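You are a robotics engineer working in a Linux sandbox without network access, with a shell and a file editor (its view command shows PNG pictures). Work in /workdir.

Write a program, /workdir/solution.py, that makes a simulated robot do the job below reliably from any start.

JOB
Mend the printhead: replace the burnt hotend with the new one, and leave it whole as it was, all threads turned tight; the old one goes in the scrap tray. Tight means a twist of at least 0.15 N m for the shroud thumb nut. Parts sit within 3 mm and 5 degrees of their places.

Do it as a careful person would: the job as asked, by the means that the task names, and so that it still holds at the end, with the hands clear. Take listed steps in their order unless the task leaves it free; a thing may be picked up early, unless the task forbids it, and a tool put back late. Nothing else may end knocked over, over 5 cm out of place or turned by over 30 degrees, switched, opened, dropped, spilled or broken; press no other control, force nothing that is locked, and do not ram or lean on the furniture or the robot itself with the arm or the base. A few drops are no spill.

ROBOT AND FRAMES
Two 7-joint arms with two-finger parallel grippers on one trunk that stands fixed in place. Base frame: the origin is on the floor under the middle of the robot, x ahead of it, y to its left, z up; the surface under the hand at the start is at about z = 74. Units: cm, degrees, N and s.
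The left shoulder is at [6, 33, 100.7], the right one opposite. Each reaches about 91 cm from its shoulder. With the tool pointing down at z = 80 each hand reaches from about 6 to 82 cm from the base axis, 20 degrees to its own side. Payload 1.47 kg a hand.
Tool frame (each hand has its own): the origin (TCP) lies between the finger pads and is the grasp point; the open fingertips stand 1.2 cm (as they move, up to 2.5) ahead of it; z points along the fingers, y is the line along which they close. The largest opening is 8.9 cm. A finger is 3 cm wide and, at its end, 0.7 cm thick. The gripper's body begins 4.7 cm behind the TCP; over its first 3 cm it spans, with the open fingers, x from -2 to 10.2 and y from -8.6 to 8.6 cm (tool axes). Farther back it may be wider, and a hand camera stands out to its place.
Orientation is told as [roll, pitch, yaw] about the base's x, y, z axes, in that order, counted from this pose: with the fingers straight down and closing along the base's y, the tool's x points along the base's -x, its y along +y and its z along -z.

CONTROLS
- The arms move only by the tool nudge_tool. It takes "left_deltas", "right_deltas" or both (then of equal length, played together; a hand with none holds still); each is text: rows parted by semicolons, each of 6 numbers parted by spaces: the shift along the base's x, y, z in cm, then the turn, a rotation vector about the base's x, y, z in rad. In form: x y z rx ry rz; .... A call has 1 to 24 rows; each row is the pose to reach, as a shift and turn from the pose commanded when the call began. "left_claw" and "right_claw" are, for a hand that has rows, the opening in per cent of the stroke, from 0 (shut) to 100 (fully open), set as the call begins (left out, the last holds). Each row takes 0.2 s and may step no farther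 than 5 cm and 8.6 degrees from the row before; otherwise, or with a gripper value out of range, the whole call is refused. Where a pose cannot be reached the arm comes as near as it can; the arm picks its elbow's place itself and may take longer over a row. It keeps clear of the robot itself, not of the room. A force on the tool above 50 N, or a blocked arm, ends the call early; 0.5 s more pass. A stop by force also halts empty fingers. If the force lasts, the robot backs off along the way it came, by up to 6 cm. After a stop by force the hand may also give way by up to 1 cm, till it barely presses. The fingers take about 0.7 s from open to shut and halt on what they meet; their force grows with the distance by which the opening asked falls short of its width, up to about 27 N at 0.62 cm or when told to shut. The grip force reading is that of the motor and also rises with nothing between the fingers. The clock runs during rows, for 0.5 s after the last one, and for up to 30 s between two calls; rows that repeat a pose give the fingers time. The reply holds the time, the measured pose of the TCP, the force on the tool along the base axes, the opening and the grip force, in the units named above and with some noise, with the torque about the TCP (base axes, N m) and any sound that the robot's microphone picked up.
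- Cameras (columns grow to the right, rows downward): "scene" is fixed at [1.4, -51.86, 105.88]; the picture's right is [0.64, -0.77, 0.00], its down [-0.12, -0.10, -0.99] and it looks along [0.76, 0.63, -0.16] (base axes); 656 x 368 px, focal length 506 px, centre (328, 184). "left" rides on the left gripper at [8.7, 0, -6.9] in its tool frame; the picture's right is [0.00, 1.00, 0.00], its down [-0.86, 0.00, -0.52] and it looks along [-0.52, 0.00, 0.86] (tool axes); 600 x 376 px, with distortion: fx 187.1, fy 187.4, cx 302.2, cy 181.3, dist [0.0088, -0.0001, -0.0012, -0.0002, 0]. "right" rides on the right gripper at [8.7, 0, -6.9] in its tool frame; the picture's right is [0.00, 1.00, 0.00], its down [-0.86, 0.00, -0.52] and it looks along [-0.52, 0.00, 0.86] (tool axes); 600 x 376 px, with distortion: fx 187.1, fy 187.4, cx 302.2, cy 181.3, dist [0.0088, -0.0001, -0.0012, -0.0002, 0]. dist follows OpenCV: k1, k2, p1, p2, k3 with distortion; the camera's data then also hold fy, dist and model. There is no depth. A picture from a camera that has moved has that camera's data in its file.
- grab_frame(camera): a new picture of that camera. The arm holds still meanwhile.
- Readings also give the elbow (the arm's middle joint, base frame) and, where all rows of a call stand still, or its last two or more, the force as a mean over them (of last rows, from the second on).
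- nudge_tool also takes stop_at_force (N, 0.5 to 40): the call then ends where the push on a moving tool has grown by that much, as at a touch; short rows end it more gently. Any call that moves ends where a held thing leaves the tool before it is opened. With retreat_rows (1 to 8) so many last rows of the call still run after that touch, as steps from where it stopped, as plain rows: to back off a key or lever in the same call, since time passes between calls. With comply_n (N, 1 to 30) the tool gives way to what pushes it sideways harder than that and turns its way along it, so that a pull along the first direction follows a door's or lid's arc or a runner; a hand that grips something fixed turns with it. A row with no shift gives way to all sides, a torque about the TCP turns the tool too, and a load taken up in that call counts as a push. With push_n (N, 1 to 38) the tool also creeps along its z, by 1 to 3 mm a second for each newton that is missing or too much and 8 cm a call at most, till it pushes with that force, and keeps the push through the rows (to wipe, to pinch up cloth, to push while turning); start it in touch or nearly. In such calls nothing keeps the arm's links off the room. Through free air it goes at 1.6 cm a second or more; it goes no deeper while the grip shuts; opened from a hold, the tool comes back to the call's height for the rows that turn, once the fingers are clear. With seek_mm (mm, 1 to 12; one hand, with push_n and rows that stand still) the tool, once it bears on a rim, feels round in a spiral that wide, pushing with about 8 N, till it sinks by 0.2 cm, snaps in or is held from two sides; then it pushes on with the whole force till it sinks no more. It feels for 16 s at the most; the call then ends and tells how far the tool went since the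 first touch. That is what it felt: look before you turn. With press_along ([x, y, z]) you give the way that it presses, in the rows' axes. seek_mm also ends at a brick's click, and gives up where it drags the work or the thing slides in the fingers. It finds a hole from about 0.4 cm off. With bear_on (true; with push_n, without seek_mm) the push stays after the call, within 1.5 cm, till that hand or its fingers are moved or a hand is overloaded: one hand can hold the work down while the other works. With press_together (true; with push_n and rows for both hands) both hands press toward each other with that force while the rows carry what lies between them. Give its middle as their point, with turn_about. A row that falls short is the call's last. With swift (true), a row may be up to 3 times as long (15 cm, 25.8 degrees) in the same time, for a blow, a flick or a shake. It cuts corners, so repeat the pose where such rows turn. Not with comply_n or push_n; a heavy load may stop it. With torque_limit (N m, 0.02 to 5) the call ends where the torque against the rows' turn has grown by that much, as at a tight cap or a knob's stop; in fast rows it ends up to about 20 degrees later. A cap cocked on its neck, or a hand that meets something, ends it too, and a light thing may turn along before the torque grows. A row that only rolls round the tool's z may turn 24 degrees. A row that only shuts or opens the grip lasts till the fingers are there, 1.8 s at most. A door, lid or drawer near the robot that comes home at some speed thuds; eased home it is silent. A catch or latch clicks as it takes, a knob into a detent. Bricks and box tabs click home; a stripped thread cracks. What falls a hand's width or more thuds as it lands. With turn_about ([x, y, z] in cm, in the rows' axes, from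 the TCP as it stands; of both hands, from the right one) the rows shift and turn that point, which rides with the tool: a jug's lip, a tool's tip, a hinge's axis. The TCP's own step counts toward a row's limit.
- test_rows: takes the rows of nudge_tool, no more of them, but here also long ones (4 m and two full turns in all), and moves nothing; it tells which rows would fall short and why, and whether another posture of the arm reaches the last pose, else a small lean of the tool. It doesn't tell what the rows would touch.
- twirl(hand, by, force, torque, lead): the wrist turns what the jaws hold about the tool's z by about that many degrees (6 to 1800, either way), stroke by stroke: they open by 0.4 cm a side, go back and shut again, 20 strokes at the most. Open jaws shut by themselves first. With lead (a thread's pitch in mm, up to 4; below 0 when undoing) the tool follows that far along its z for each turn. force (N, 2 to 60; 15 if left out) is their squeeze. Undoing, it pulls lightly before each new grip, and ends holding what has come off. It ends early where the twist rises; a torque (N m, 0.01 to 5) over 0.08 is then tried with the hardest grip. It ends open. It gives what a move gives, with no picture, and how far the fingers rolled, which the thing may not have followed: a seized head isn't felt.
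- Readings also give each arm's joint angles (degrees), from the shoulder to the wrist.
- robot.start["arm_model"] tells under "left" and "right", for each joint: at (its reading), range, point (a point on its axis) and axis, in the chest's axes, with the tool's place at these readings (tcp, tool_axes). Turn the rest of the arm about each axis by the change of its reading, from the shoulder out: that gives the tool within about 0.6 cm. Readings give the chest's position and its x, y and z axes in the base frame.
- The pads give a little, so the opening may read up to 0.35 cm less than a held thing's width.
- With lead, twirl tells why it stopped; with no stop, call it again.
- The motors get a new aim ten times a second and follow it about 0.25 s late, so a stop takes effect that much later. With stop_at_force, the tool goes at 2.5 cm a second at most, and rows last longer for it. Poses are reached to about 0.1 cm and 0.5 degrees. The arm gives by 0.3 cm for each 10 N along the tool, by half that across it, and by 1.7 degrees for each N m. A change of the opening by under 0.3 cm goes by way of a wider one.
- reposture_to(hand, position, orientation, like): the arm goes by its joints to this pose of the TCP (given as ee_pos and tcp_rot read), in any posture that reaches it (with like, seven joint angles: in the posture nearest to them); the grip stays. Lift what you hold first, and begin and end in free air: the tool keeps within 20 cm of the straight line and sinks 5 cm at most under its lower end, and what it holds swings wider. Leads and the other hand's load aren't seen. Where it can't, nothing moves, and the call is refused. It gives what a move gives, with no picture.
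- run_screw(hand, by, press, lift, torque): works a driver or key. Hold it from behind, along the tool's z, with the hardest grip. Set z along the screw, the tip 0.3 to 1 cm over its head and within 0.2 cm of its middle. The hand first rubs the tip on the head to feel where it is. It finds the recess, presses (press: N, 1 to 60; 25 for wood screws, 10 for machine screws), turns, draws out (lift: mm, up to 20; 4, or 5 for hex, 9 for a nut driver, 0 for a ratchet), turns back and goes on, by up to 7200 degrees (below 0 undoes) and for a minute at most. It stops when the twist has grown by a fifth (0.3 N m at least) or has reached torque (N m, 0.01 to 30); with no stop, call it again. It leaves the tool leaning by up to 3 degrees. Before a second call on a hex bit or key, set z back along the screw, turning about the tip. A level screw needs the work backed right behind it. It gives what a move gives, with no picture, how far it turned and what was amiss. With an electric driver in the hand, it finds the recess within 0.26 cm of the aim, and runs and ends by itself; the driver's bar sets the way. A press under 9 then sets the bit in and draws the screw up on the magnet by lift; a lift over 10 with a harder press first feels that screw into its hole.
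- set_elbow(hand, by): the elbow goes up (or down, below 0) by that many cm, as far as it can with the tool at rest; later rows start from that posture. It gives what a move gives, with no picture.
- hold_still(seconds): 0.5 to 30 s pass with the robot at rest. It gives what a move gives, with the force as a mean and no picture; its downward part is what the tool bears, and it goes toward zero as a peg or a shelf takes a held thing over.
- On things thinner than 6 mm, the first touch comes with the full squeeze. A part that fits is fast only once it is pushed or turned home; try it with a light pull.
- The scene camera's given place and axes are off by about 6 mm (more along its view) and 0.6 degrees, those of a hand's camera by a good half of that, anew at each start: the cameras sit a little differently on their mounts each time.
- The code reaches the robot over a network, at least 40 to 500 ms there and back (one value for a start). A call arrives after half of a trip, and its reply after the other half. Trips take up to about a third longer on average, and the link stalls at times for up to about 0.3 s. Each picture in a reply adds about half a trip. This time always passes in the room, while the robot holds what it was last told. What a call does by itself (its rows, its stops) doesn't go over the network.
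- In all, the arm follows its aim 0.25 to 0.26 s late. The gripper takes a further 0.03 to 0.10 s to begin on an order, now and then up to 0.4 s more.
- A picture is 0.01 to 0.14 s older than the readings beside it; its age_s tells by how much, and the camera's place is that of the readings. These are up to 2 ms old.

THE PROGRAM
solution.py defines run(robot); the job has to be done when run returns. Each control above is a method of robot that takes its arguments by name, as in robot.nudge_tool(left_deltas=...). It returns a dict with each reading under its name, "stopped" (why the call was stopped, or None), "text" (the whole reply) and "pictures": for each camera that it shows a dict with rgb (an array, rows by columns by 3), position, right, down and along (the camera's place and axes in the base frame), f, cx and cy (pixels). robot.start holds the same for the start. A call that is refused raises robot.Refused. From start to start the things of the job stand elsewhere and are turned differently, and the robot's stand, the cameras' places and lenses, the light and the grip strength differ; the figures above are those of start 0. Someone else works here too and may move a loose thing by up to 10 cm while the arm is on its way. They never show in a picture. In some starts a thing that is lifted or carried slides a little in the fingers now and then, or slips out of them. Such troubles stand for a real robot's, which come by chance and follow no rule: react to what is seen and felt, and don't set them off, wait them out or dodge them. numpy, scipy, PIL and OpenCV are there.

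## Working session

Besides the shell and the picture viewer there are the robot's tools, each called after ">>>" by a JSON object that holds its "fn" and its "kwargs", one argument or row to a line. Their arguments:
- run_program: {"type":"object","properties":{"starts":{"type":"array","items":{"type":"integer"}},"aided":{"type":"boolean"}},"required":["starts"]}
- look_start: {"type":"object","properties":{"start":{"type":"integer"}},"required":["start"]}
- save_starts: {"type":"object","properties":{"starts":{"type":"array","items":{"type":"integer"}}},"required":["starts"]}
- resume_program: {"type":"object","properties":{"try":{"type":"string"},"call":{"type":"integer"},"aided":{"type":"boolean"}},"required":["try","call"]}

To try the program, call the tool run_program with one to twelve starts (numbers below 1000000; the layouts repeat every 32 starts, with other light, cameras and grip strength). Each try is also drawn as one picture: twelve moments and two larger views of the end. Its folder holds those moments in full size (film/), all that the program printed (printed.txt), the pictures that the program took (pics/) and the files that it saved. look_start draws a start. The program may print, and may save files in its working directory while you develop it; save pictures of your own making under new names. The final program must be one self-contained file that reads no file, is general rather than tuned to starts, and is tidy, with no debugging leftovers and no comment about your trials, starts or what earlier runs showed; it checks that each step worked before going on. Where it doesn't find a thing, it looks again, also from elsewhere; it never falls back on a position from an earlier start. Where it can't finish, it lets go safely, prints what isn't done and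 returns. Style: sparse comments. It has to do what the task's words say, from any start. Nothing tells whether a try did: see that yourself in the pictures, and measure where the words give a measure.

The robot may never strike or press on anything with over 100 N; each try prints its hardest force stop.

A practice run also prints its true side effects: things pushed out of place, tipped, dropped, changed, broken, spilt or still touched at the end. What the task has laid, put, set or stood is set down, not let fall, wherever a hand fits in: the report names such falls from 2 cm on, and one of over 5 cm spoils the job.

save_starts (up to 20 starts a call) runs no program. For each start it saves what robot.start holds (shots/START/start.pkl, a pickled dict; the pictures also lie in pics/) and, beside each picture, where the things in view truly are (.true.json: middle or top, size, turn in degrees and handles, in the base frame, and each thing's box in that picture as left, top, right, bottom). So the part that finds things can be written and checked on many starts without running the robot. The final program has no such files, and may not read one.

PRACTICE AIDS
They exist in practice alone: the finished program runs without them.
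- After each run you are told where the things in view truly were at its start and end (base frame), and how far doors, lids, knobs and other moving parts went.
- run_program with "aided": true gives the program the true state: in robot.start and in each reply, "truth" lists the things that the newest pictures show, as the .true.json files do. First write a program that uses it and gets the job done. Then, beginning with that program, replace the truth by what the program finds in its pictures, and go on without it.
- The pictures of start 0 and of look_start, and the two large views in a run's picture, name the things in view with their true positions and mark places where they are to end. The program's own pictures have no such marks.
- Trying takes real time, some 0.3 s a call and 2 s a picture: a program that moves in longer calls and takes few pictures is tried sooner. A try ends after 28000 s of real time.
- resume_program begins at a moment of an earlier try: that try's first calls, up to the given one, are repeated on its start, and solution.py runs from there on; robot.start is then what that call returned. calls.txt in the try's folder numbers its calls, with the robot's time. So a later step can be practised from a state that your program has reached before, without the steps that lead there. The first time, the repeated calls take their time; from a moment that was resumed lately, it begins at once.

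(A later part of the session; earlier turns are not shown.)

```bash
cd /workdir && sed -n 288,312p src/f_handling.py; cat lg.sh; cat x_drop.py; ls runs | tail -20
```

```text
        self.scene.open_spots = spots
        tipped = tool.R[2, 2] > -0.75
        if tipped:
            hand.rise(0.2)
        hand.let_go(hand.width + 1.2)
        part.pose = Pose(np.r_[part.pose.p[:2], goal.p[2]], goal.R)
        hand.move(hand.pose.shifted(UP - 6 * tool.R[:, 2] if tipped else UP * HOVER))

    def put_by(self, hand):
        """Sets the held part down on the nearest free spot."""
        part, grip = hand.part, hand.grip
        spots = self.flat_spots(part, hand.pose.times(hand.hold), grip)
        spots = (spot for spot in spots if abs(hand.wrist_travel(spot.times(grip.pose))) < 190)
        spot = next((spot for spot in spots if self.room_for(hand, part, spot, grip, spare=1) > 0.5), None)
        if spot is None:
            raise GiveUp(f"there is no room for the {part.name}")
        self.set_down(hand, spot)
        self.check_place(hand, part)

    def take_away(self, part):
        """Moves a part from the printhead to a free spot."""
        while self.scene.at_head(part):
            picks = self.picks(part)
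            if not picks:
                part.lose(part.pose)
#!/bin/bash
# lg.sh run from to [all]
awk -v a=$2 -v b=$3 '{ if ($1 ~ /^[0-9]+$/) n=$1; if (n>=a && n<=b) print }' runs/${1/_/_start}/log.txt | sed -e "s/truth //; s/ nudge//; s/row [0-9]* (.* hand): the force on the tool changed.*/TOUCH/; s/{'claw': [0-9.]*}//; s/shroud thumb //; s/, /,/g; s/        /   /; s/ t\[-\?0\.[0-9],-\?0\.[0-9]\]//g" | cut -c1-170
_RNG=[None];_DROPS={};_follow=Hand.follow;_init=Job.__init__
def _init2(self,robot):
    _init(self,robot);_JOB[0]=self;_RNG[0]=np.random.default_rng(int(abs(robot.start['left_ee_pos'][0])*100+abs(robot.start['right_ee_pos'][1])*1e4)+SEED)
Job.__init__=_init2
SEED=0;PDROP={2:.3,3:.3,4:.6,5:.6,6:.7,7:.6,8:.5,9:.5};MAXD=1
def _follow2(self,path,opening=None):
    rng=_RNG[0];sc=_JOB[0].scene;st=_STEP[0]
    if self.part and len(path)>4 and _DROPS.get(st,0)<MAXD and rng.random()<PDROP.get(st,0):
        w=np.array([3. if sc.at_head(self.part,p.times(self.hold)) else 1. for p in path]);k=rng.choice(len(path),p=w/w.sum())
        _DROPS[st]=_DROPS.get(st,0)+1;_follow(self,path[:k+1],opening);part=self.part
        self.let_go(self.width+1.5);part.lose(part.pose)
        raise Trouble('DROP %s at %s'%(part.name,_r(sc.head.local(part.pose.p),1)))
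    return _follow(self,path,opening)
Hand.follow=_follow2
def _fit_nut(self,nut):
    tool=self.bring_over_seat(nut,UP*(THREAD_LENGTH+1.1));self.sink_onto_studs(tool.shifted(UP*THREAD_LENGTH))
    h=self.main;h.part,nut.pose,nut.seated=None,nut.seat,True;h.twirl(170,force=20,torque=TIGHT);h.rise(3)
_fit_nut.__name__='fit_nut';Job.fit_nut=_fit_nut
_feel=Hand.feel
def _feel2(self,shift,force,step=0.15):
    rng=_RNG[0];sc=_JOB[0].scene;st=_STEP[0]
    if self.part and shift[2]>1.7 and force==12 and _DROPS.get(st,0)<MAXD and rng.random()<0.2:
        _DROPS[st]=_DROPS.get(st,0)+1;_feel(self,shift*rng.uniform(.3,1),force,step);part=self.part
        self.let_go(self.width+1.0);part.lose(part.pose)
        raise Trouble('DROP in lift %s at %s'%(part.name,_r(sc.head.local(part.pose.p),1)))
    return _feel(self,shift,force,step)
Hand.feel=_feel2
021_start92
021_start93
021_start94
022_start22
022_start3
022_start31
023_start3
024_start34
024_start38
024_start40
024_start42
024_start61
024_start62
025_start40
026_start104
026_start109
026_start120
026_start125
026_start127
026_start97
```

```bash
cd /workdir && ./lg.sh 026_120 60 200 | cut -c1-230
```

```text
  60  453.5 l 6 [60.04,20.49,83.3] y-160.0 w 8.88 F [0.1,-0.9,-0.8] J7 70.8   
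  61 look left
   fan shroud [60.8,20.6,75.4] -90.0 0 [74.0,76.8] in tool [0.75,0.17,7.9]
   burnt hotend [71.2,20.5,78.0] -90.0 0 [76.9,79.1] in tool [10.49,3.82,5.29]
  62  457.6 l 15 [60.69,21.66,83.32] y110.0 w 8.88 F [-0.4,-0.4,-0.1] J7 -18.6   
  63 look left
   fan shroud [60.8,20.6,75.4] -90.0 0 [74.0,76.8] in tool [1.08,0.23,7.92]
   burnt hotend [71.2,20.5,78.0] -90.0 0 [76.9,79.1] in tool [4.71,-9.5,5.26]
  64  462.0 l 15 [61.97,21.26,83.33] y19.9 w 8.88 F [-0.7,-1.4,0.2] J7 -108.8   
  65 look left
   fan shroud [60.8,20.6,75.4] -90.0 0 [74.0,76.8] in tool [1.27,-0.21,7.94]
   burnt hotend [71.2,20.5,78.0] -90.0 0 [76.9,79.1] in tool [-8.46,-3.85,5.28]
   fit orange [60.79,20.55,75.4] y-179.9 moved [0.0,0.06,0.0] score 0.75
   fit orange [60.8,20.56,75.41] y0.2 t[-0.6,-1.2] moved [0.01,0.18,0.18] score 0.75
   fit orange [61.08,20.41,76.3] y-0.2 t[0.0,-90.0] moved [0.15,0.73,0.0] score 0.43
   fit orange [60.92,20.37,74.85] y3.4 t[5.1,79.9] moved [0.04,0.78,0.28] score 0.43
   fit orange [60.78,20.46,75.4] y-179.7 moved [-0.02,0.33,0.0] score 0.63
   fit orange [60.79,20.46,75.52] y-179.8 t[-1.1,-0.5] moved [-0.0,0.7,0.52] score 0.64
     == recognise cpu 8.3 ([60.79,20.55,75.4],'x',[-1.0,-0.0,0.0],'z',[0.0,0.0,1.0])
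STEP 5 scrap_old_hotend after call 65 real 343
     == plan cpu 0.1 ('burnt hotend','left','cost 0.2',(0,False,0,0),'to','[62.26,10.09,75.1] y-0.0',False)
     == take burnt hotend left (0,False,0,0) cost 0.2
  66  475.9 l 20 [69.97,20.5,83.28] y164.9 w 4.25 F [0.2,-0.5,0.1] J7 24.9   
  67  477.5 l 4 [70.99,20.58,83.24] y179.8 w 4.25 F [0.0,-0.4,1.4] J7 38.4   
  68  480.0 l 9 [70.76,20.55,80.28] y179.8 w 4.25 F [-0.1,0.2,-0.4] J7 39.3 {'force': 5.0}  
  69  480.9 l 1 [70.85,20.45,80.26] y179.8 w 4.25 F [-0.5,0.4,-0.6] J7 39.0   
  70  482.4 l 2 [70.88,20.49,80.31] y179.9 w 2.21 F [1.0,1.3,-0.4] J7 39.0   
  71  485.2 l 10 [70.94,20.49,82.15] y179.8 w 2.21 F [-0.6,-0.3,-0.9] J7 38.4 {'force': 12.0}  
  72  488.0 l 10 [66.14,15.06,82.09] y180.0 w 2.21 F [0.0,0.3,-0.1] J7 48.8   
  73  489.4 l 2 [66.14,15.06,82.1] y179.9 w 3.67 F [0.3,-0.7,0.2] J7 48.8   
PRINT Trying again: DROP burnt hotend at [-4.7,-5.4,5.8].
  74  491.3 l 6 [69.96,20.08,84.74] y-159.8 w 8.86 F [0.8,-0.3,-0.4] J7 59.8   
  75 look left
   fan shroud [60.1,20.6,75.4] -108.0 0 [74.0,76.8] in tool [-9.07,-3.86,9.35]
   nut [71.3,32.5,74.9] -55.0 0 [74.0,75.7] in tool [5.55,-11.16,9.88]
   burnt hotend [62.3,15.7,75.1] -12.0 0 [74.0,76.2] in tool [-8.7,1.5,9.63]
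  76  495.5 l 15 [71.11,21.83,84.92] y110.2 w 8.86 F [-0.8,0.2,1.1] J7 -31.9   
  77 look left
   fan shroud [60.1,20.6,75.4] -108.0 0 [74.0,76.8] in tool [-2.66,10.79,9.48]
   nut [71.3,32.5,74.9] -55.0 0 [74.0,75.7] in tool [-9.97,-3.83,10.02]
   burnt hotend [62.3,15.7,75.1] -12.0 0 [74.0,76.2] in tool [2.69,10.42,9.79]
  78  499.6 l 15 [72.83,20.97,84.77] y19.7 w 8.86 F [1.0,-0.1,0.3] J7 -124.8   
  79 look left
   fan shroud [60.1,20.6,75.4] -108.0 0 [74.0,76.8] in tool [12.09,3.91,9.4]
   nut [71.3,32.5,74.9] -55.0 0 [74.0,75.7] in tool [-2.46,11.34,9.91]
   burnt hotend [62.3,15.7,75.1] -12.0 0 [74.0,76.2] in tool [11.67,-1.45,9.69]
     == find_fins cpu 0.7 (0.074,'[63.61,15.93,76.95] y71.4')
  80  503.0 l 8 [64.85,14.31,89.55] y19.9 w 8.86 F [0.5,0.0,1.2] J7 -109.1   
  81 look left
   burnt hotend [62.3,15.7,75.1] -12.0 0 [74.0,76.2] in tool [1.95,2.15,14.45]
  82  505.3 l 6 [63.37,16.11,83.32] y20.3 w 8.86 F [0.9,-0.1,0.4] J7 -106.4   
  83 look left
   fan shroud [60.1,20.6,75.4] -108.0 0 [74.0,76.8] in tool [1.51,5.37,7.9]
   burnt hotend [62.3,15.7,75.1] -12.0 0 [74.0,76.2] in tool [1.15,0.02,8.22]
  84  509.5 l 15 [61.86,16.61,83.25] y109.9 w 8.86 F [-0.1,0.6,-0.6] J7 -16.5   
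  85 look left
   fan shroud [60.1,20.6,75.4] -108.0 0 [74.0,76.8] in tool [-4.34,0.27,7.86]
   burnt hotend [62.3,15.7,75.1] -12.0 0 [74.0,76.2] in tool [1.02,-0.13,8.15]
  86  513.6 l 15 [61.38,15.26,83.4] y-160.1 w 8.86 F [0.3,-0.2,-0.6] J7 73.1   
  87 look left
   fan shroud [60.1,20.6,75.4] -108.0 0 [74.0,76.8] in tool [0.61,-5.44,8.01]
   burnt hotend [62.3,15.7,75.1] -12.0 0 [74.0,76.2] in tool [1.01,-0.09,8.3]
   fit grey [62.36,15.95,75.1] y82.4 moved [0.02,0.02,0.0] score 0.82
   fit grey [62.24,15.65,74.99] y-96.1 t[18.4,1.6] moved [0.0,0.01,0.02] score 0.82
     == recognise cpu 2.7 ([62.36,15.95,75.1],'x',[0.13,0.99,0.0],'z',[0.0,0.0,1.0])
  88  518.9 l 7 [62.74,21.31,89.46] y-160.2 w 8.86 F [-0.6,0.5,0.4] J7 65.2   
  89 look left
   fan shroud [60.1,20.6,75.4] -108.0 0 [74.0,76.8] in tool [-2.72,-0.2,14.06]
   burnt hotend [62.3,15.7,75.1] -12.0 0 [74.0,76.2] in tool [-2.31,5.15,14.35]
  90  521.5 l 7 [60.66,21.99,83.33] y-129.7 w 8.86 F [0.2,1.2,-0.1] J7 97.9   
  91 look left
   fan shroud [60.1,20.6,75.4] -108.0 0 [74.0,76.8] in tool [-1.41,0.44,7.93]
   burnt hotend [62.3,15.7,75.1] -12.0 0 [74.0,76.2] in tool [-3.78,5.27,8.25]
  92  525.6 l 15 [60.34,23.76,83.21] y140.1 w 8.86 F [0.7,-0.6,0.4] J7 9.1   
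  93 look left
   fan shroud [60.1,20.6,75.4] -108.0 0 [74.0,76.8] in tool [1.86,2.58,7.81]
   nut [60.8,35.8,75.1] -84.0 90 [73.7,76.6] in tool [-7.36,-9.53,8.12]
   burnt hotend [62.3,15.7,75.1] -12.0 0 [74.0,76.2] in tool [6.69,4.93,8.1]
  94  529.7 l 15 [62.08,23.72,83.42] y50.0 w 8.86 F [0.1,0.3,0.2] J7 -81.3   
  95 look left
   fan shroud [60.1,20.6,75.4] -108.0 0 [74.0,76.8] in tool [3.61,-0.46,8.05]
   nut [71.3,32.5,74.9] -55.0 0 [74.0,75.7] in tool [-12.71,-1.39,8.44]
   nut [60.8,35.8,75.1] -84.0 90 [73.7,76.6] in tool [-8.49,8.77,8.23]
   burnt hotend [62.3,15.7,75.1] -12.0 0 [74.0,76.2] in tool [5.94,-5.29,8.38]
   fit orange [60.12,20.57,75.4] y161.7 moved [-0.39,-0.62,0.0] score 0.76
   fit orange [60.14,20.58,75.5] y-18.4 t[0.4,-1.0] moved [-0.33,-0.61,0.05] score 0.77
   fit orange [60.36,20.99,76.3] y-14.3 t[0.0,-90.0] moved [-0.36,-0.97,0.0] score 0.40
   fit orange [60.03,20.92,74.52] y-4.0 t[-15.6,-80.2] moved [-0.55,-1.2,-0.25] score 0.38
   fit orange [60.06,20.57,75.4] y162.0 moved [-0.64,-1.14,0.0] score 0.62
   fit orange [60.1,20.58,75.53] y162.1 t[2.6,-6.3] moved [-0.62,-1.11,-0.24] score 0.63
     == recognise cpu 8.5 ([60.12,20.57,75.4],'x',[-0.95,0.31,0.0],'z',[0.0,0.0,1.0])
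     == plan cpu 0.6 ('burnt hotend','left','cost 5.4',(0,False,-14,0),'to','[75.01,1.55,75.5] y0.0',True)
     == take burnt hotend left (0,False,-14,0) cost 5.4
  96  542.2 l 9 [62.26,14.79,81.79] y82.3 t[0.1,-14.2] w 4.17 F [0.4,0.4,-0.1] J7 -38.9   
  97 look left
   fan shroud [60.1,20.6,75.4] -108.0 0 [74.0,76.8] in tool [-3.73,2.91,7.54]
   burnt hotend [62.3,15.7,75.1] -12.0 0 [74.0,76.2] in tool [0.76,0.07,6.71]
   fit grey [62.26,15.67,75.1] y82.9 moved [-0.1,-0.28,0.0] score 0.86
  98  544.0 l 3 [62.04,14.51,80.15] y82.8 t[0.1,-14.2] w 3.2 F [0.7,0.1,-0.3] J7 -37.6   
  99  544.9 l 1 [62.08,14.39,80.3] y82.7 t[0.1,-14.2] w 3.2 F [0.2,-1.0,-0.4] J7 -37.7   
 100  547.5 l 9 [62.22,14.51,77.28] y82.9 t[-0.1,-13.8] w 3.2 F [0.3,0.1,-0.8] J7 -36.9 {'force': 5.0}  
 101  548.8 l 2 [62.17,14.49,77.27] y82.9 t[-0.1,-13.8] w 2.18 F [0.8,-0.2,0.1] J7 -36.9   
 102  553.0 l 19 [71.81,3.81,81.1] y27.6 t[-0.2,-12.8] w 2.18 F [0.2,0.9,-1.5] J7 -100.1   
 103 look left
   burnt hotend [72.9,4.5,78.9] -62.0 1 [77.8,80.1] in tool [-0.77,0.11,2.43]
   scrap tray [75.2,1.4,75.4] 101.0 0 [74.0,76.8] in tool [-0.58,-3.69,5.99]
   fit yellow [75.44,1.41,75.4] y101.2 moved [0.43,-0.14,0.0] score 0.93
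   fit yellow [75.44,1.41,75.4] y101.2 moved [0.03,0.08,0.0] score 0.93
     == search cpu 0.1 [75.44,1.41,75.4] y101.2
 104  554.8 l 6 [71.96,4.03,81.12] y27.6 t[-0.2,-12.7] w 2.18 F [-0.7,-1.5,-0.4] J7 -100.4   
 105 look left
   burnt hotend [73.0,4.5,78.9] -62.0 1 [77.8,80.1] in tool [-0.62,-0.06,2.42]
   scrap tray [75.2,1.4,75.4] 101.0 0 [74.0,76.8] in tool [-0.35,-3.81,5.96]
   fit yellow [75.4,1.39,75.4] y101.0 moved [-0.03,-0.02,0.0] score 0.94
   fit yellow [75.4,1.39,75.4] y101.0 moved [0.04,0.09,0.0] score 0.94
     == search cpu 0.1 [75.4,1.39,75.4] y101.0
 106  556.7 l 6 [71.94,4.0,81.12] y27.6 t[-0.3,-12.7] w 2.18 F [0.9,0.5,-0.9] J7 -100.4   
 107 look left
   burnt hotend [73.0,4.5,78.9] -62.0 1 [77.8,80.1] in tool [-0.65,-0.04,2.42]
   scrap tray [75.2,1.4,75.4] 101.0 0 [74.0,76.8] in tool [-0.39,-3.78,5.97]
   fit yellow [75.4,1.38,75.4] y101.0 moved [-0.0,-0.01,0.0] score 0.94
   fit yellow [75.4,1.39,75.4] y101.0 moved [0.04,0.09,0.0] score 0.94
     == search cpu 0.1 [75.4,1.39,75.4] y101.0
 108  558.6 l 6 [71.94,4.0,81.12] y27.6 t[-0.3,-12.7] w 2.18 F [0.1,0.3,0.1] J7 -100.4   
 109 look left
   burnt hotend [73.0,4.5,78.9] -62.0 1 [77.8,80.1] in tool [-0.65,-0.04,2.42]
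   scrap tray [75.2,1.4,75.4] 101.0 0 [74.0,76.8] in tool [-0.39,-3.78,5.97]
   fit yellow [75.41,1.39,75.4] y101.0 moved [0.01,0.0,0.0] score 0.94
   fit yellow [75.41,1.39,75.4] y101.0 moved [0.03,0.08,0.0] score 0.94
     == search cpu 0.1 [75.41,1.39,75.4] y101.0
 110  560.3 l 6 [71.95,3.99,80.86] y27.6 t[-0.3,-12.7] w 2.18 F [0.3,-0.3,-1.2] J7 -100.3   
PRINT Trying again: the left hand does not get to its place.
 111  563.4 l 11 [62.47,5.33,79.9] y12.8 t[-0.5,-14.0] w 2.18 F [0.7,-0.5,-1.0] J7 -97.7   
 112  565.3 l 6 [62.61,5.33,78.13] y12.8 t[-0.5,-14.0] w 2.18 F [0.3,0.4,0.3] J7 -97.5 {'force': 3.0}  
 113  567.7 l 15 [62.67,5.32,77.27] y12.8 t[-0.5,-14.0] w 2.18 F [0.1,-0.3,0.7] J7 -97.4 {'force': 2.5}   TOUCH
 114  569.1 l 2 [62.67,5.32,77.27] y12.8 t[-0.5,-14.0] w 3.42 F [0.2,0.2,0.5] J7 -97.4   
 115  570.8 l 5 [62.63,5.4,81.71] y12.8 t[-0.5,-14.0] w 3.42 F [0.1,0.4,0.2] J7 -98.2   
 116 look left
   burnt hotend [63.8,5.5,75.1] -77.0 0 [74.0,76.2] in tool [0.47,-0.11,6.7]
   fit grey [63.98,5.48,75.1] y13.5 moved [0.15,-0.08,0.0] score 0.86
 117  573.4 l 7 [62.02,4.74,89.46] y19.9 w 8.89 F [0.1,0.2,0.1] J7 -99.8   
 118 look left
   new hotend [59.7,-1.7,75.1] -30.0 0 [74.0,76.2] in tool [4.4,-5.32,14.33]
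   burnt hotend [63.8,5.5,75.1] -77.0 0 [74.0,76.2] in tool [-1.91,0.06,14.36]
 119  575.7 l 6 [64.87,5.72,83.31] y19.9 w 8.89 F [0.1,0.4,0.7] J7 -103.6   
 120 look left
   new hotend [59.7,-1.7,75.1] -30.0 0 [74.0,76.2] in tool [7.42,-5.25,8.17]
   burnt hotend [63.8,5.5,75.1] -77.0 0 [74.0,76.2] in tool [1.11,0.13,8.21]
   scrap tray [75.2,1.4,75.4] 101.0 0 [74.0,76.8] in tool [-8.22,-7.61,7.91]
 121  579.9 l 15 [63.33,6.6,83.47] y110.4 w 8.89 F [-1.0,-0.7,-0.4] J7 -10.8   
 122 look left
   new hotend [59.7,-1.7,75.1] -30.0 0 [74.0,76.2] in tool [6.53,6.32,8.34]
   burnt hotend [63.8,5.5,75.1] -77.0 0 [74.0,76.2] in tool [1.21,-0.03,8.37]
   scrap tray [75.2,1.4,75.4] 101.0 0 [74.0,76.8] in tool [9.03,-9.28,8.09]
 123  584.0 l 15 [62.9,4.98,83.26] y-160.3 w 8.89 F [-0.3,0.7,0.1] J7 79.7   
 124 look left
   new hotend [59.7,-1.7,75.1] -30.0 0 [74.0,76.2] in tool [-5.31,5.21,8.13]
   burnt hotend [63.8,5.5,75.1] -77.0 0 [74.0,76.2] in tool [0.98,-0.19,8.17]
   scrap tray [75.2,1.4,75.4] 101.0 0 [74.0,76.8] in tool [10.33,7.52,7.91]
   fit grey [63.72,5.4,75.1] y-168.4 moved [0.0,0.03,0.0] score 0.74
   fit grey [64.03,5.49,74.65] y11.3 t[1.7,-2.3] moved [0.07,0.03,0.08] score 0.78
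     == recognise cpu 2.6 ([64.03,5.49,74.65],'x',[0.98,0.2,0.04],'z',[-0.03,-0.04,1.0])
     == plan cpu 0.4 ('burnt hotend','left','cost 0.7',(0,False,0,0),'to','[63.76,5.59,75.1] y11.4',False)
     == take burnt hotend left (0,False,0,0) cost 0.7
 125  589.6 l 5 [63.29,5.36,81.41] y-168.5 t[-1.8,2.2] w 5.29 F [0.2,0.0,0.3] J7 72.0   
 126 look left
   burnt hotend [63.8,5.5,75.1] -77.0 0 [74.0,76.2] in tool [0.29,0.16,6.32]
   fit grey [63.94,5.54,74.65] y12.0 t[1.7,-2.3] moved [-0.08,0.05,0.0] score 0.82
 127  591.4 l 3 [63.32,5.37,79.84] y-168.0 t[-1.4,2.3] w 4.18 F [0.5,-0.2,0.2] J7 72.8   
 128  594.0 l 9 [63.29,5.34,76.84] y-168.0 t[-1.4,2.2] w 4.18 F [0.2,0.5,-0.2] J7 73.0 {'force': 5.0}  
 129  595.5 l 2 [63.3,5.34,76.88] y-168.0 t[-1.4,2.3] w 2.19 F [1.0,0.1,-0.7] J7 73.0   
 130  597.1 l 4 [63.05,5.36,79.89] y-169.0 w 2.19 F [-0.1,0.9,-0.2] J7 70.8   
 131  599.0 l 6 [63.31,5.59,78.25] y-168.9 w 2.19 F [-0.8,-0.1,-0.6] J7 70.5 {'force': 3.0}  
 132  602.1 l 15 [63.33,5.56,76.95] y-169.0 w 2.19 F [-0.4,-0.8,-0.1] J7 70.5 {'force': 2.5}  TOUCH
 133  603.5 l 2 [63.33,5.57,76.95] y-168.9 w 3.4 F [0.5,0.2,0.2] J7 70.5   
 134  605.2 l 5 [63.25,5.56,81.48] y-169.0 w 3.4 F [0.4,-0.1,0.1] J7 70.3   
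     == plan cpu 0.6 ('burnt hotend','left','cost 2.1',(0,False,-14,0),'to','[75.41,1.39,75.5] y120.0',True)
     == take burnt hotend left (0,False,-14,0) cost 2.1
 135  607.6 l 5 [63.85,5.77,81.71] y-168.5 t[-0.2,-13.9] w 5.19 F [-0.1,0.0,-1.0] J7 59.8   
 136 look left
   burnt hotend [63.8,5.7,75.1] -79.0 0 [74.0,76.2] in tool [1.53,0.08,6.43]
   fit grey [64.14,5.69,75.1] y10.2 moved [0.25,0.0,0.0] score 0.86
 137  609.3 l 3 [64.23,5.7,80.3] y-169.7 t[0.4,-14.2] w 4.19 F [-0.1,0.5,-0.5] J7 57.5   
 138  611.8 l 9 [64.22,5.66,77.21] y-169.7 t[0.4,-14.2] w 4.19 F [0.1,0.7,0.9] J7 57.4 {'force': 5.0}  
 139  613.2 l 2 [64.22,5.64,77.25] y-169.7 t[0.4,-14.2] w 2.2 F [-0.5,-0.5,0.2] J7 57.4   
 140  616.4 l 20 [69.16,3.89,81.36] y-120.6 t[-0.5,-8.2] w 2.2 F [-0.5,-0.6,-0.5] J7 103.0   
 141  617.8 l 11 [70.42,3.7,81.17] y-108.3 t[0.5,-8.5] w 2.2 F [-0.1,-0.6,0.2] J7 115.0   
 142 look left
   burnt hotend [70.4,3.5,79.0] -18.0 6 [77.6,80.4] in tool [0.13,0.02,2.18]
   scrap tray [75.2,1.4,75.4] 101.0 0 [74.0,76.8] in tool [0.18,5.21,5.85]
   fit yellow [75.31,1.28,75.4] y101.4 moved [-0.1,-0.11,0.0] score 0.95
   fit yellow [75.31,1.28,75.4] y101.4 moved [-0.15,-0.08,0.0] score 0.95
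     == search cpu 0.2 [75.31,1.28,75.4] y101.4
 143  620.0 l 11 [71.12,3.3,81.2] y-100.5 t[1.3,-8.8] w 2.2 F [-0.9,-0.8,0.0] J7 123.0   
 144 look left
   burnt hotend [71.1,3.0,79.0] -11.0 6 [77.6,80.4] in tool [0.04,-0.01,2.22]
   scrap tray [75.2,1.4,75.4] 101.0 0 [74.0,76.8] in tool [-0.22,4.22,6.0]
   fit yellow [75.32,1.22,75.4] y101.4 moved [0.01,-0.06,0.0] score 0.94
   fit yellow [75.32,1.22,75.4] y101.3 moved [-0.04,-0.23,0.0] score 0.94
     == search cpu 0.1 [75.32,1.22,75.4] y101.3
 145  622.2 l 10 [71.69,3.02,81.16] y-93.7 t[1.6,-9.2] w 2.2 F [0.2,0.0,0.3] J7 129.6   
 146 look left
   burnt hotend [71.7,2.7,79.0] -4.0 5 [77.6,80.4] in tool [0.03,-0.03,2.18]
   scrap tray [75.2,1.4,75.4] 101.0 0 [74.0,76.8] in tool [-0.45,3.44,6.01]
   fit yellow [75.31,1.24,75.4] y101.7 moved [-0.01,0.02,0.0] score 0.93
   fit yellow [75.31,1.25,75.4] y101.7 moved [0.1,-0.6,0.0] score 0.93
     == search cpu 0.1 [75.31,1.25,75.4] y101.7
 147  624.1 l 9 [72.02,2.88,81.17] y-89.8 t[2.0,-9.9] w 2.2 F [-0.8,-0.5,-0.4] J7 133.7   
 148 look left
   burnt hotend [72.1,2.6,79.0] 0.0 5 [77.6,80.4] in tool [0.1,0.0,2.19]
   scrap tray [75.2,1.4,75.4] 101.0 0 [74.0,76.8] in tool [-0.47,2.97,6.05]
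   fit yellow [75.3,1.21,75.4] y101.6 moved [-0.01,-0.04,0.0] score 0.92
   fit yellow [75.3,1.21,75.4] y101.6 moved [0.24,-0.66,0.0] score 0.92
     == search cpu 0.1 [75.3,1.21,75.4] y101.6
 149  625.9 l 8 [72.65,2.62,81.01] y-82.1 t[1.9,-10.8] w 2.2 F [0.5,0.6,-0.3] J7 141.3   
PRINT Trying again: the left hand does not get to its place.
 150  628.5 l 9 [65.29,4.12,79.81] y-81.6 t[-0.1,-14.2] w 2.2 F [-0.1,0.7,-0.7] J7 154.1   
 151  630.5 l 6 [65.28,4.25,78.15] y-81.6 t[-0.1,-14.2] w 2.2 F [-0.1,-0.3,0.0] J7 154.1 {'force': 3.0}  
 152  633.1 l 15 [65.28,4.26,77.27] y-81.6 t[-0.1,-14.2] w 2.2 F [-1.0,-0.1,0.4] J7 154.0 {'force': 2.5}  TOUCH
 153  634.4 l 2 [65.28,4.26,77.27] y-81.6 t[-0.1,-14.2] w 3.41 F [0.0,0.1,0.3] J7 154.0   
 154  636.2 l 5 [65.19,4.22,81.69] y-81.6 t[-0.1,-14.2] w 3.41 F [-0.3,0.6,0.6] J7 154.4   
 155 look left
   burnt hotend [65.4,3.8,75.1] 8.0 0 [74.0,76.2] in tool [1.18,0.16,6.5]
   fit grey [65.28,4.09,75.1] y98.5 moved [-0.01,-0.1,0.0] score 0.87
 156  640.4 l 15 [67.37,4.9,89.46] y-160.3 w 8.88 F [-0.7,0.5,-0.3] J7 69.6   
 157 look left
   burnt hotend [65.4,3.8,75.1] 8.0 0 [74.0,76.2] in tool [-2.23,0.35,14.36]
 158  642.7 l 6 [64.54,3.08,83.37] y-159.8 w 8.88 F [0.5,0.0,0.9] J7 77.4   
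 159 look left
   new hotend [59.7,-1.7,75.1] -30.0 0 [74.0,76.2] in tool [-6.21,2.83,8.25]
   burnt hotend [65.4,3.8,75.1] 8.0 0 [74.0,76.2] in tool [1.04,-0.36,8.27]
   scrap tray [75.2,1.4,75.4] 101.0 0 [74.0,76.8] in tool [9.41,5.27,7.98]
 160  646.8 l 15 [65.16,4.51,83.29] y110.0 w 8.88 F [0.8,0.1,-0.4] J7 -13.9   
 161 look left
   new hotend [59.7,-1.7,75.1] -30.0 0 [74.0,76.2] in tool [3.97,7.27,8.18]
   burnt hotend [65.4,3.8,75.1] 8.0 0 [74.0,76.2] in tool [0.75,0.03,8.19]
   scrap tray [75.2,1.4,75.4] 101.0 0 [74.0,76.8] in tool [6.36,-8.36,7.9]
 162  651.0 l 15 [66.56,3.85,83.3] y19.9 w 8.88 F [0.5,-0.2,-0.1] J7 -106.7   
 163 look left
   new hotend [59.7,-1.7,75.1] -30.0 0 [74.0,76.2] in tool [8.34,-2.88,8.2]
   burnt hotend [65.4,3.8,75.1] 8.0 0 [74.0,76.2] in tool [1.11,0.35,8.2]
   scrap tray [75.2,1.4,75.4] 101.0 0 [74.0,76.8] in tool [-7.29,-5.24,7.9]
   fit grey [65.42,3.83,75.1] y100.0 moved [-0.03,0.05,0.0] score 0.73
   fit grey [65.4,3.86,74.84] y99.9 t[0.1,-7.8] moved [-0.03,0.04,0.08] score 0.76
     == recognise cpu 2.5 ([65.42,3.83,75.1],'x',[-0.17,0.98,0.0],'z',[0.0,0.0,1.0])
     == plan cpu 0.4 ('burnt hotend','left','cost 1.8',(0,False,14,0),'to','[75.3,1.21,75.5] y120.0',True)
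     == take burnt hotend left (0,False,14,0) cost 1.8
 164  658.6 l 15 [65.48,3.94,81.9] y100.0 t[-0.0,13.9] w 5.21 F [0.7,0.1,0.1] J7 -23.7   
 165 look left
   burnt hotend [65.4,3.8,75.1] 8.0 0 [74.0,76.2] in tool [-1.51,0.1,6.63]
   fit grey [65.4,3.77,75.1] y100.5 moved [-0.03,-0.06,0.0] score 0.86
 166  660.4 l 3 [65.33,3.66,80.26] y100.6 t[-0.0,13.8] w 4.17 F [-0.4,0.4,0.6] J7 -22.8   
 167  662.9 l 9 [65.45,3.74,77.28] y100.6 t[-0.0,13.8] w 4.17 F [-0.7,-0.6,-0.2] J7 -23.3 {'force': 5.0}  
 168  664.4 l 2 [65.45,3.74,77.3] y100.6 t[-0.0,13.8] w 2.19 F [-0.8,-0.5,-1.0] J7 -23.3   
 169  667.4 l 13 [73.98,1.71,80.85] y117.2 t[-0.1,14.3] w 2.19 F [0.2,-0.3,0.1] J7 -19.7   
 170 look left
   burnt hotend [73.9,1.7,78.7] 27.0 0 [77.5,79.8] in tool [-0.56,0.08,2.08]
   scrap tray [75.2,1.4,75.4] 101.0 0 [74.0,76.8] in tool [-0.54,-0.93,5.49]
   fit yellow [75.29,1.26,75.4] y101.1 moved [-0.01,0.05,0.0] score 0.93
   fit yellow [75.29,1.25,75.4] y101.1 moved [-0.12,0.13,0.0] score 0.93
     == search cpu 0.1 [75.29,1.25,75.4] y101.1
 171  669.3 l 5 [74.0,1.68,80.32] y117.6 t[0.0,14.3] w 2.19 F [0.3,0.7,-0.4] J7 -19.2   
 172  670.2 l 1 [74.01,1.68,80.34] y117.6 t[-0.1,14.3] w 2.19 F [0.1,0.1,-0.4] J7 -19.2   
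 173  671.2 l 1 [74.09,1.71,80.34] y118.1 t[-0.1,14.4] w 2.19 F [0.3,-0.3,-1.5] J7 -18.7   
 174  672.1 l 1 [74.22,1.81,80.33] y118.2 t[-0.0,14.3] w 2.19 F [-0.3,0.2,-0.9] J7 -19.0   
 175  673.1 l 1 [74.16,1.69,80.31] y118.1 t[-0.1,14.3] w 2.19 F [0.2,0.1,-0.8] J7 -19.0   
PRINT Trying again: the left hand does not get to its place.
 176  675.9 l 10 [66.67,-3.5,80.08] y103.4 t[-0.2,14.1] w 2.19 F [0.5,0.4,-1.1] J7 -20.3   
 177  676.8 l 1 [66.77,-3.41,79.84] y103.4 t[-0.1,14.1] w 2.19 F [0.5,-0.7,-0.8] J7 -20.5   
 178  678.7 l 6 [66.81,-3.5,78.29] y103.4 t[-0.2,14.1] w 2.19 F [0.2,-0.7,0.0] J7 -20.7 {'force': 3.0}  
 179  681.1 l 15 [66.84,-3.47,77.29] y103.4 t[-0.2,14.1] w 2.19 F [-0.1,-0.6,0.3] J7 -20.8 {'force': 2.5}   TOUCH
 180  682.4 l 2 [66.83,-3.48,77.28] y102.9 t[-0.2,14.1] w 3.4 F [0.0,0.3,1.0] J7 -21.4   
 181  684.2 l 5 [66.82,-3.51,81.92] y102.9 t[-0.2,14.1] w 3.4 F [-0.4,-0.1,-0.3] J7 -21.3   
 182 look left
   burnt hotend [66.8,-3.4,75.1] 13.0 0 [74.0,76.2] in tool [-1.77,0.02,6.59]
   fit grey [66.83,-3.4,75.1] y103.7 moved [-0.01,0.04,0.0] score 0.87
 183  689.5 l 20 [37.68,28.32,99.9] y33.8 w 3.4 F [0.5,0.1,0.0] J7 -78.9   
 184  690.8 l 3 [36.03,29.92,99.98] y30.1 w 3.4 F [-0.3,0.4,0.6] J7 -82.6   
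 185  695.6 r 20 [64.78,-2.75,89.46] y-19.9 w 8.88 F [0.6,-0.1,-0.1] J7 -137.0   
 186 look right
   new hotend [59.7,-1.7,75.1] -30.0 0 [74.0,76.2] in tool [5.13,-0.67,14.36]
   burnt hotend [66.8,-3.4,75.1] 13.0 0 [74.0,76.2] in tool [-2.12,0.15,14.36]
 187  697.9 r 6 [67.36,-3.7,83.32] y-20.1 w 8.88 F [1.1,-0.6,0.1] J7 -139.6   
 188 look right
   new hotend [59.7,-1.7,75.1] -30.0 0 [74.0,76.2] in tool [7.9,-0.78,8.2]
   burnt hotend [66.8,-3.4,75.1] 13.0 0 [74.0,76.2] in tool [0.64,0.06,8.22]
   scrap tray [75.2,1.4,75.4] 101.0 0 [74.0,76.8] in tool [-5.6,7.46,7.96]
 189  702.0 r 15 [66.34,-4.34,83.41] y-110.1 w 8.88 F [0.1,0.3,0.4] J7 -55.9   
 190 look right
   new hotend [59.7,-1.7,75.1] -30.0 0 [74.0,76.2] in tool [0.2,-7.17,8.29]
   burnt hotend [66.8,-3.4,75.1] 13.0 0 [74.0,76.2] in tool [1.04,0.08,8.31]
   scrap tray [75.2,1.4,75.4] 101.0 0 [74.0,76.8] in tool [8.44,6.32,8.03]
 191  706.1 r 15 [65.48,-2.89,83.28] y160.0 w 8.88 F [0.9,-0.2,-0.6] J7 29.5   
 192 look right
   new hotend [59.7,-1.7,75.1] -30.0 0 [74.0,76.2] in tool [-5.85,0.87,8.17]
   burnt hotend [66.8,-3.4,75.1] 13.0 0 [74.0,76.2] in tool [1.4,0.04,8.18]
   scrap tray [75.2,1.4,75.4] 101.0 0 [74.0,76.8] in tool [7.65,-7.34,7.91]
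   fit grey [67.08,-3.12,75.1] y100.6 moved [0.01,0.02,0.0] score 0.66
   fit grey [66.97,-3.32,73.78] y103.6 t[-2.2,-0.8] moved [-0.01,0.01,0.0] score 0.80
     == recognise cpu 2.2 ([66.97,-3.32,73.78],'x',[-0.24,0.97,0.01],'z',[-0.03,-0.02,1.0])
PRINT Trying again: there is no way to move the burnt hotend.
 193  710.8 r 6 [68.81,-4.08,89.39] y160.0 w 8.88 F [0.5,0.2,0.1] J7 32.0   
 194 look right
   burnt hotend [66.8,-3.4,75.1] 13.0 0 [74.0,76.2] in tool [-2.15,0.1,14.29]
 195  713.2 r 6 [66.66,-3.34,83.37] y160.0 w 8.88 F [-0.9,0.0,-0.8] J7 29.5   
 196 look right
   new hotend [59.7,-1.7,75.1] -30.0 0 [74.0,76.2] in tool [-7.07,0.82,8.3]
   burnt hotend [66.8,-3.4,75.1] 13.0 0 [74.0,76.2] in tool [0.18,-0.01,8.27]
   scrap tray [75.2,1.4,75.4] 101.0 0 [74.0,76.8] in tool [6.43,-7.39,7.93]
 197  717.3 r 15 [67.3,-4.42,83.32] y-109.8 w 8.88 F [-0.6,0.4,0.4] J7 -56.4   
 198 look right
   new hotend [59.7,-1.7,75.1] -30.0 0 [74.0,76.2] in tool [-0.06,-8.07,8.22]
   burnt hotend [66.8,-3.4,75.1] 13.0 0 [74.0,76.2] in tool [0.75,-0.82,8.22]
   scrap tray [75.2,1.4,75.4] 101.0 0 [74.0,76.8] in tool [8.11,5.46,7.96]
 199  721.5 r 15 [68.68,-3.85,83.37] y-19.9 w 8.88 F [-0.3,-0.6,-0.5] J7 -139.5   
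 200 look right
   new hotend [59.7,-1.7,75.1] -30.0 0 [74.0,76.2] in tool [9.2,-1.05,8.24]
   burnt hotend [66.8,-3.4,75.1] 13.0 0 [74.0,76.2] in tool [1.95,-0.23,8.26]
   scrap tray [75.2,1.4,75.4] 101.0 0 [74.0,76.8] in tool [-4.32,7.14,8.0]
   fit grey [66.97,-3.08,75.1] y99.5 moved [0.02,0.03,0.0] score 0.65
   fit grey [66.78,-3.24,73.76] y102.8 t[-3.0,-2.0] moved [-0.01,0.02,0.0] score 0.81
     == recognise cpu 2.3 ([66.78,-3.24,73.76],'x',[-0.22,0.97,0.03],'z',[-0.04,-0.05,1.0])
PRINT Trying again: there is no way to move the burnt hotend.
```

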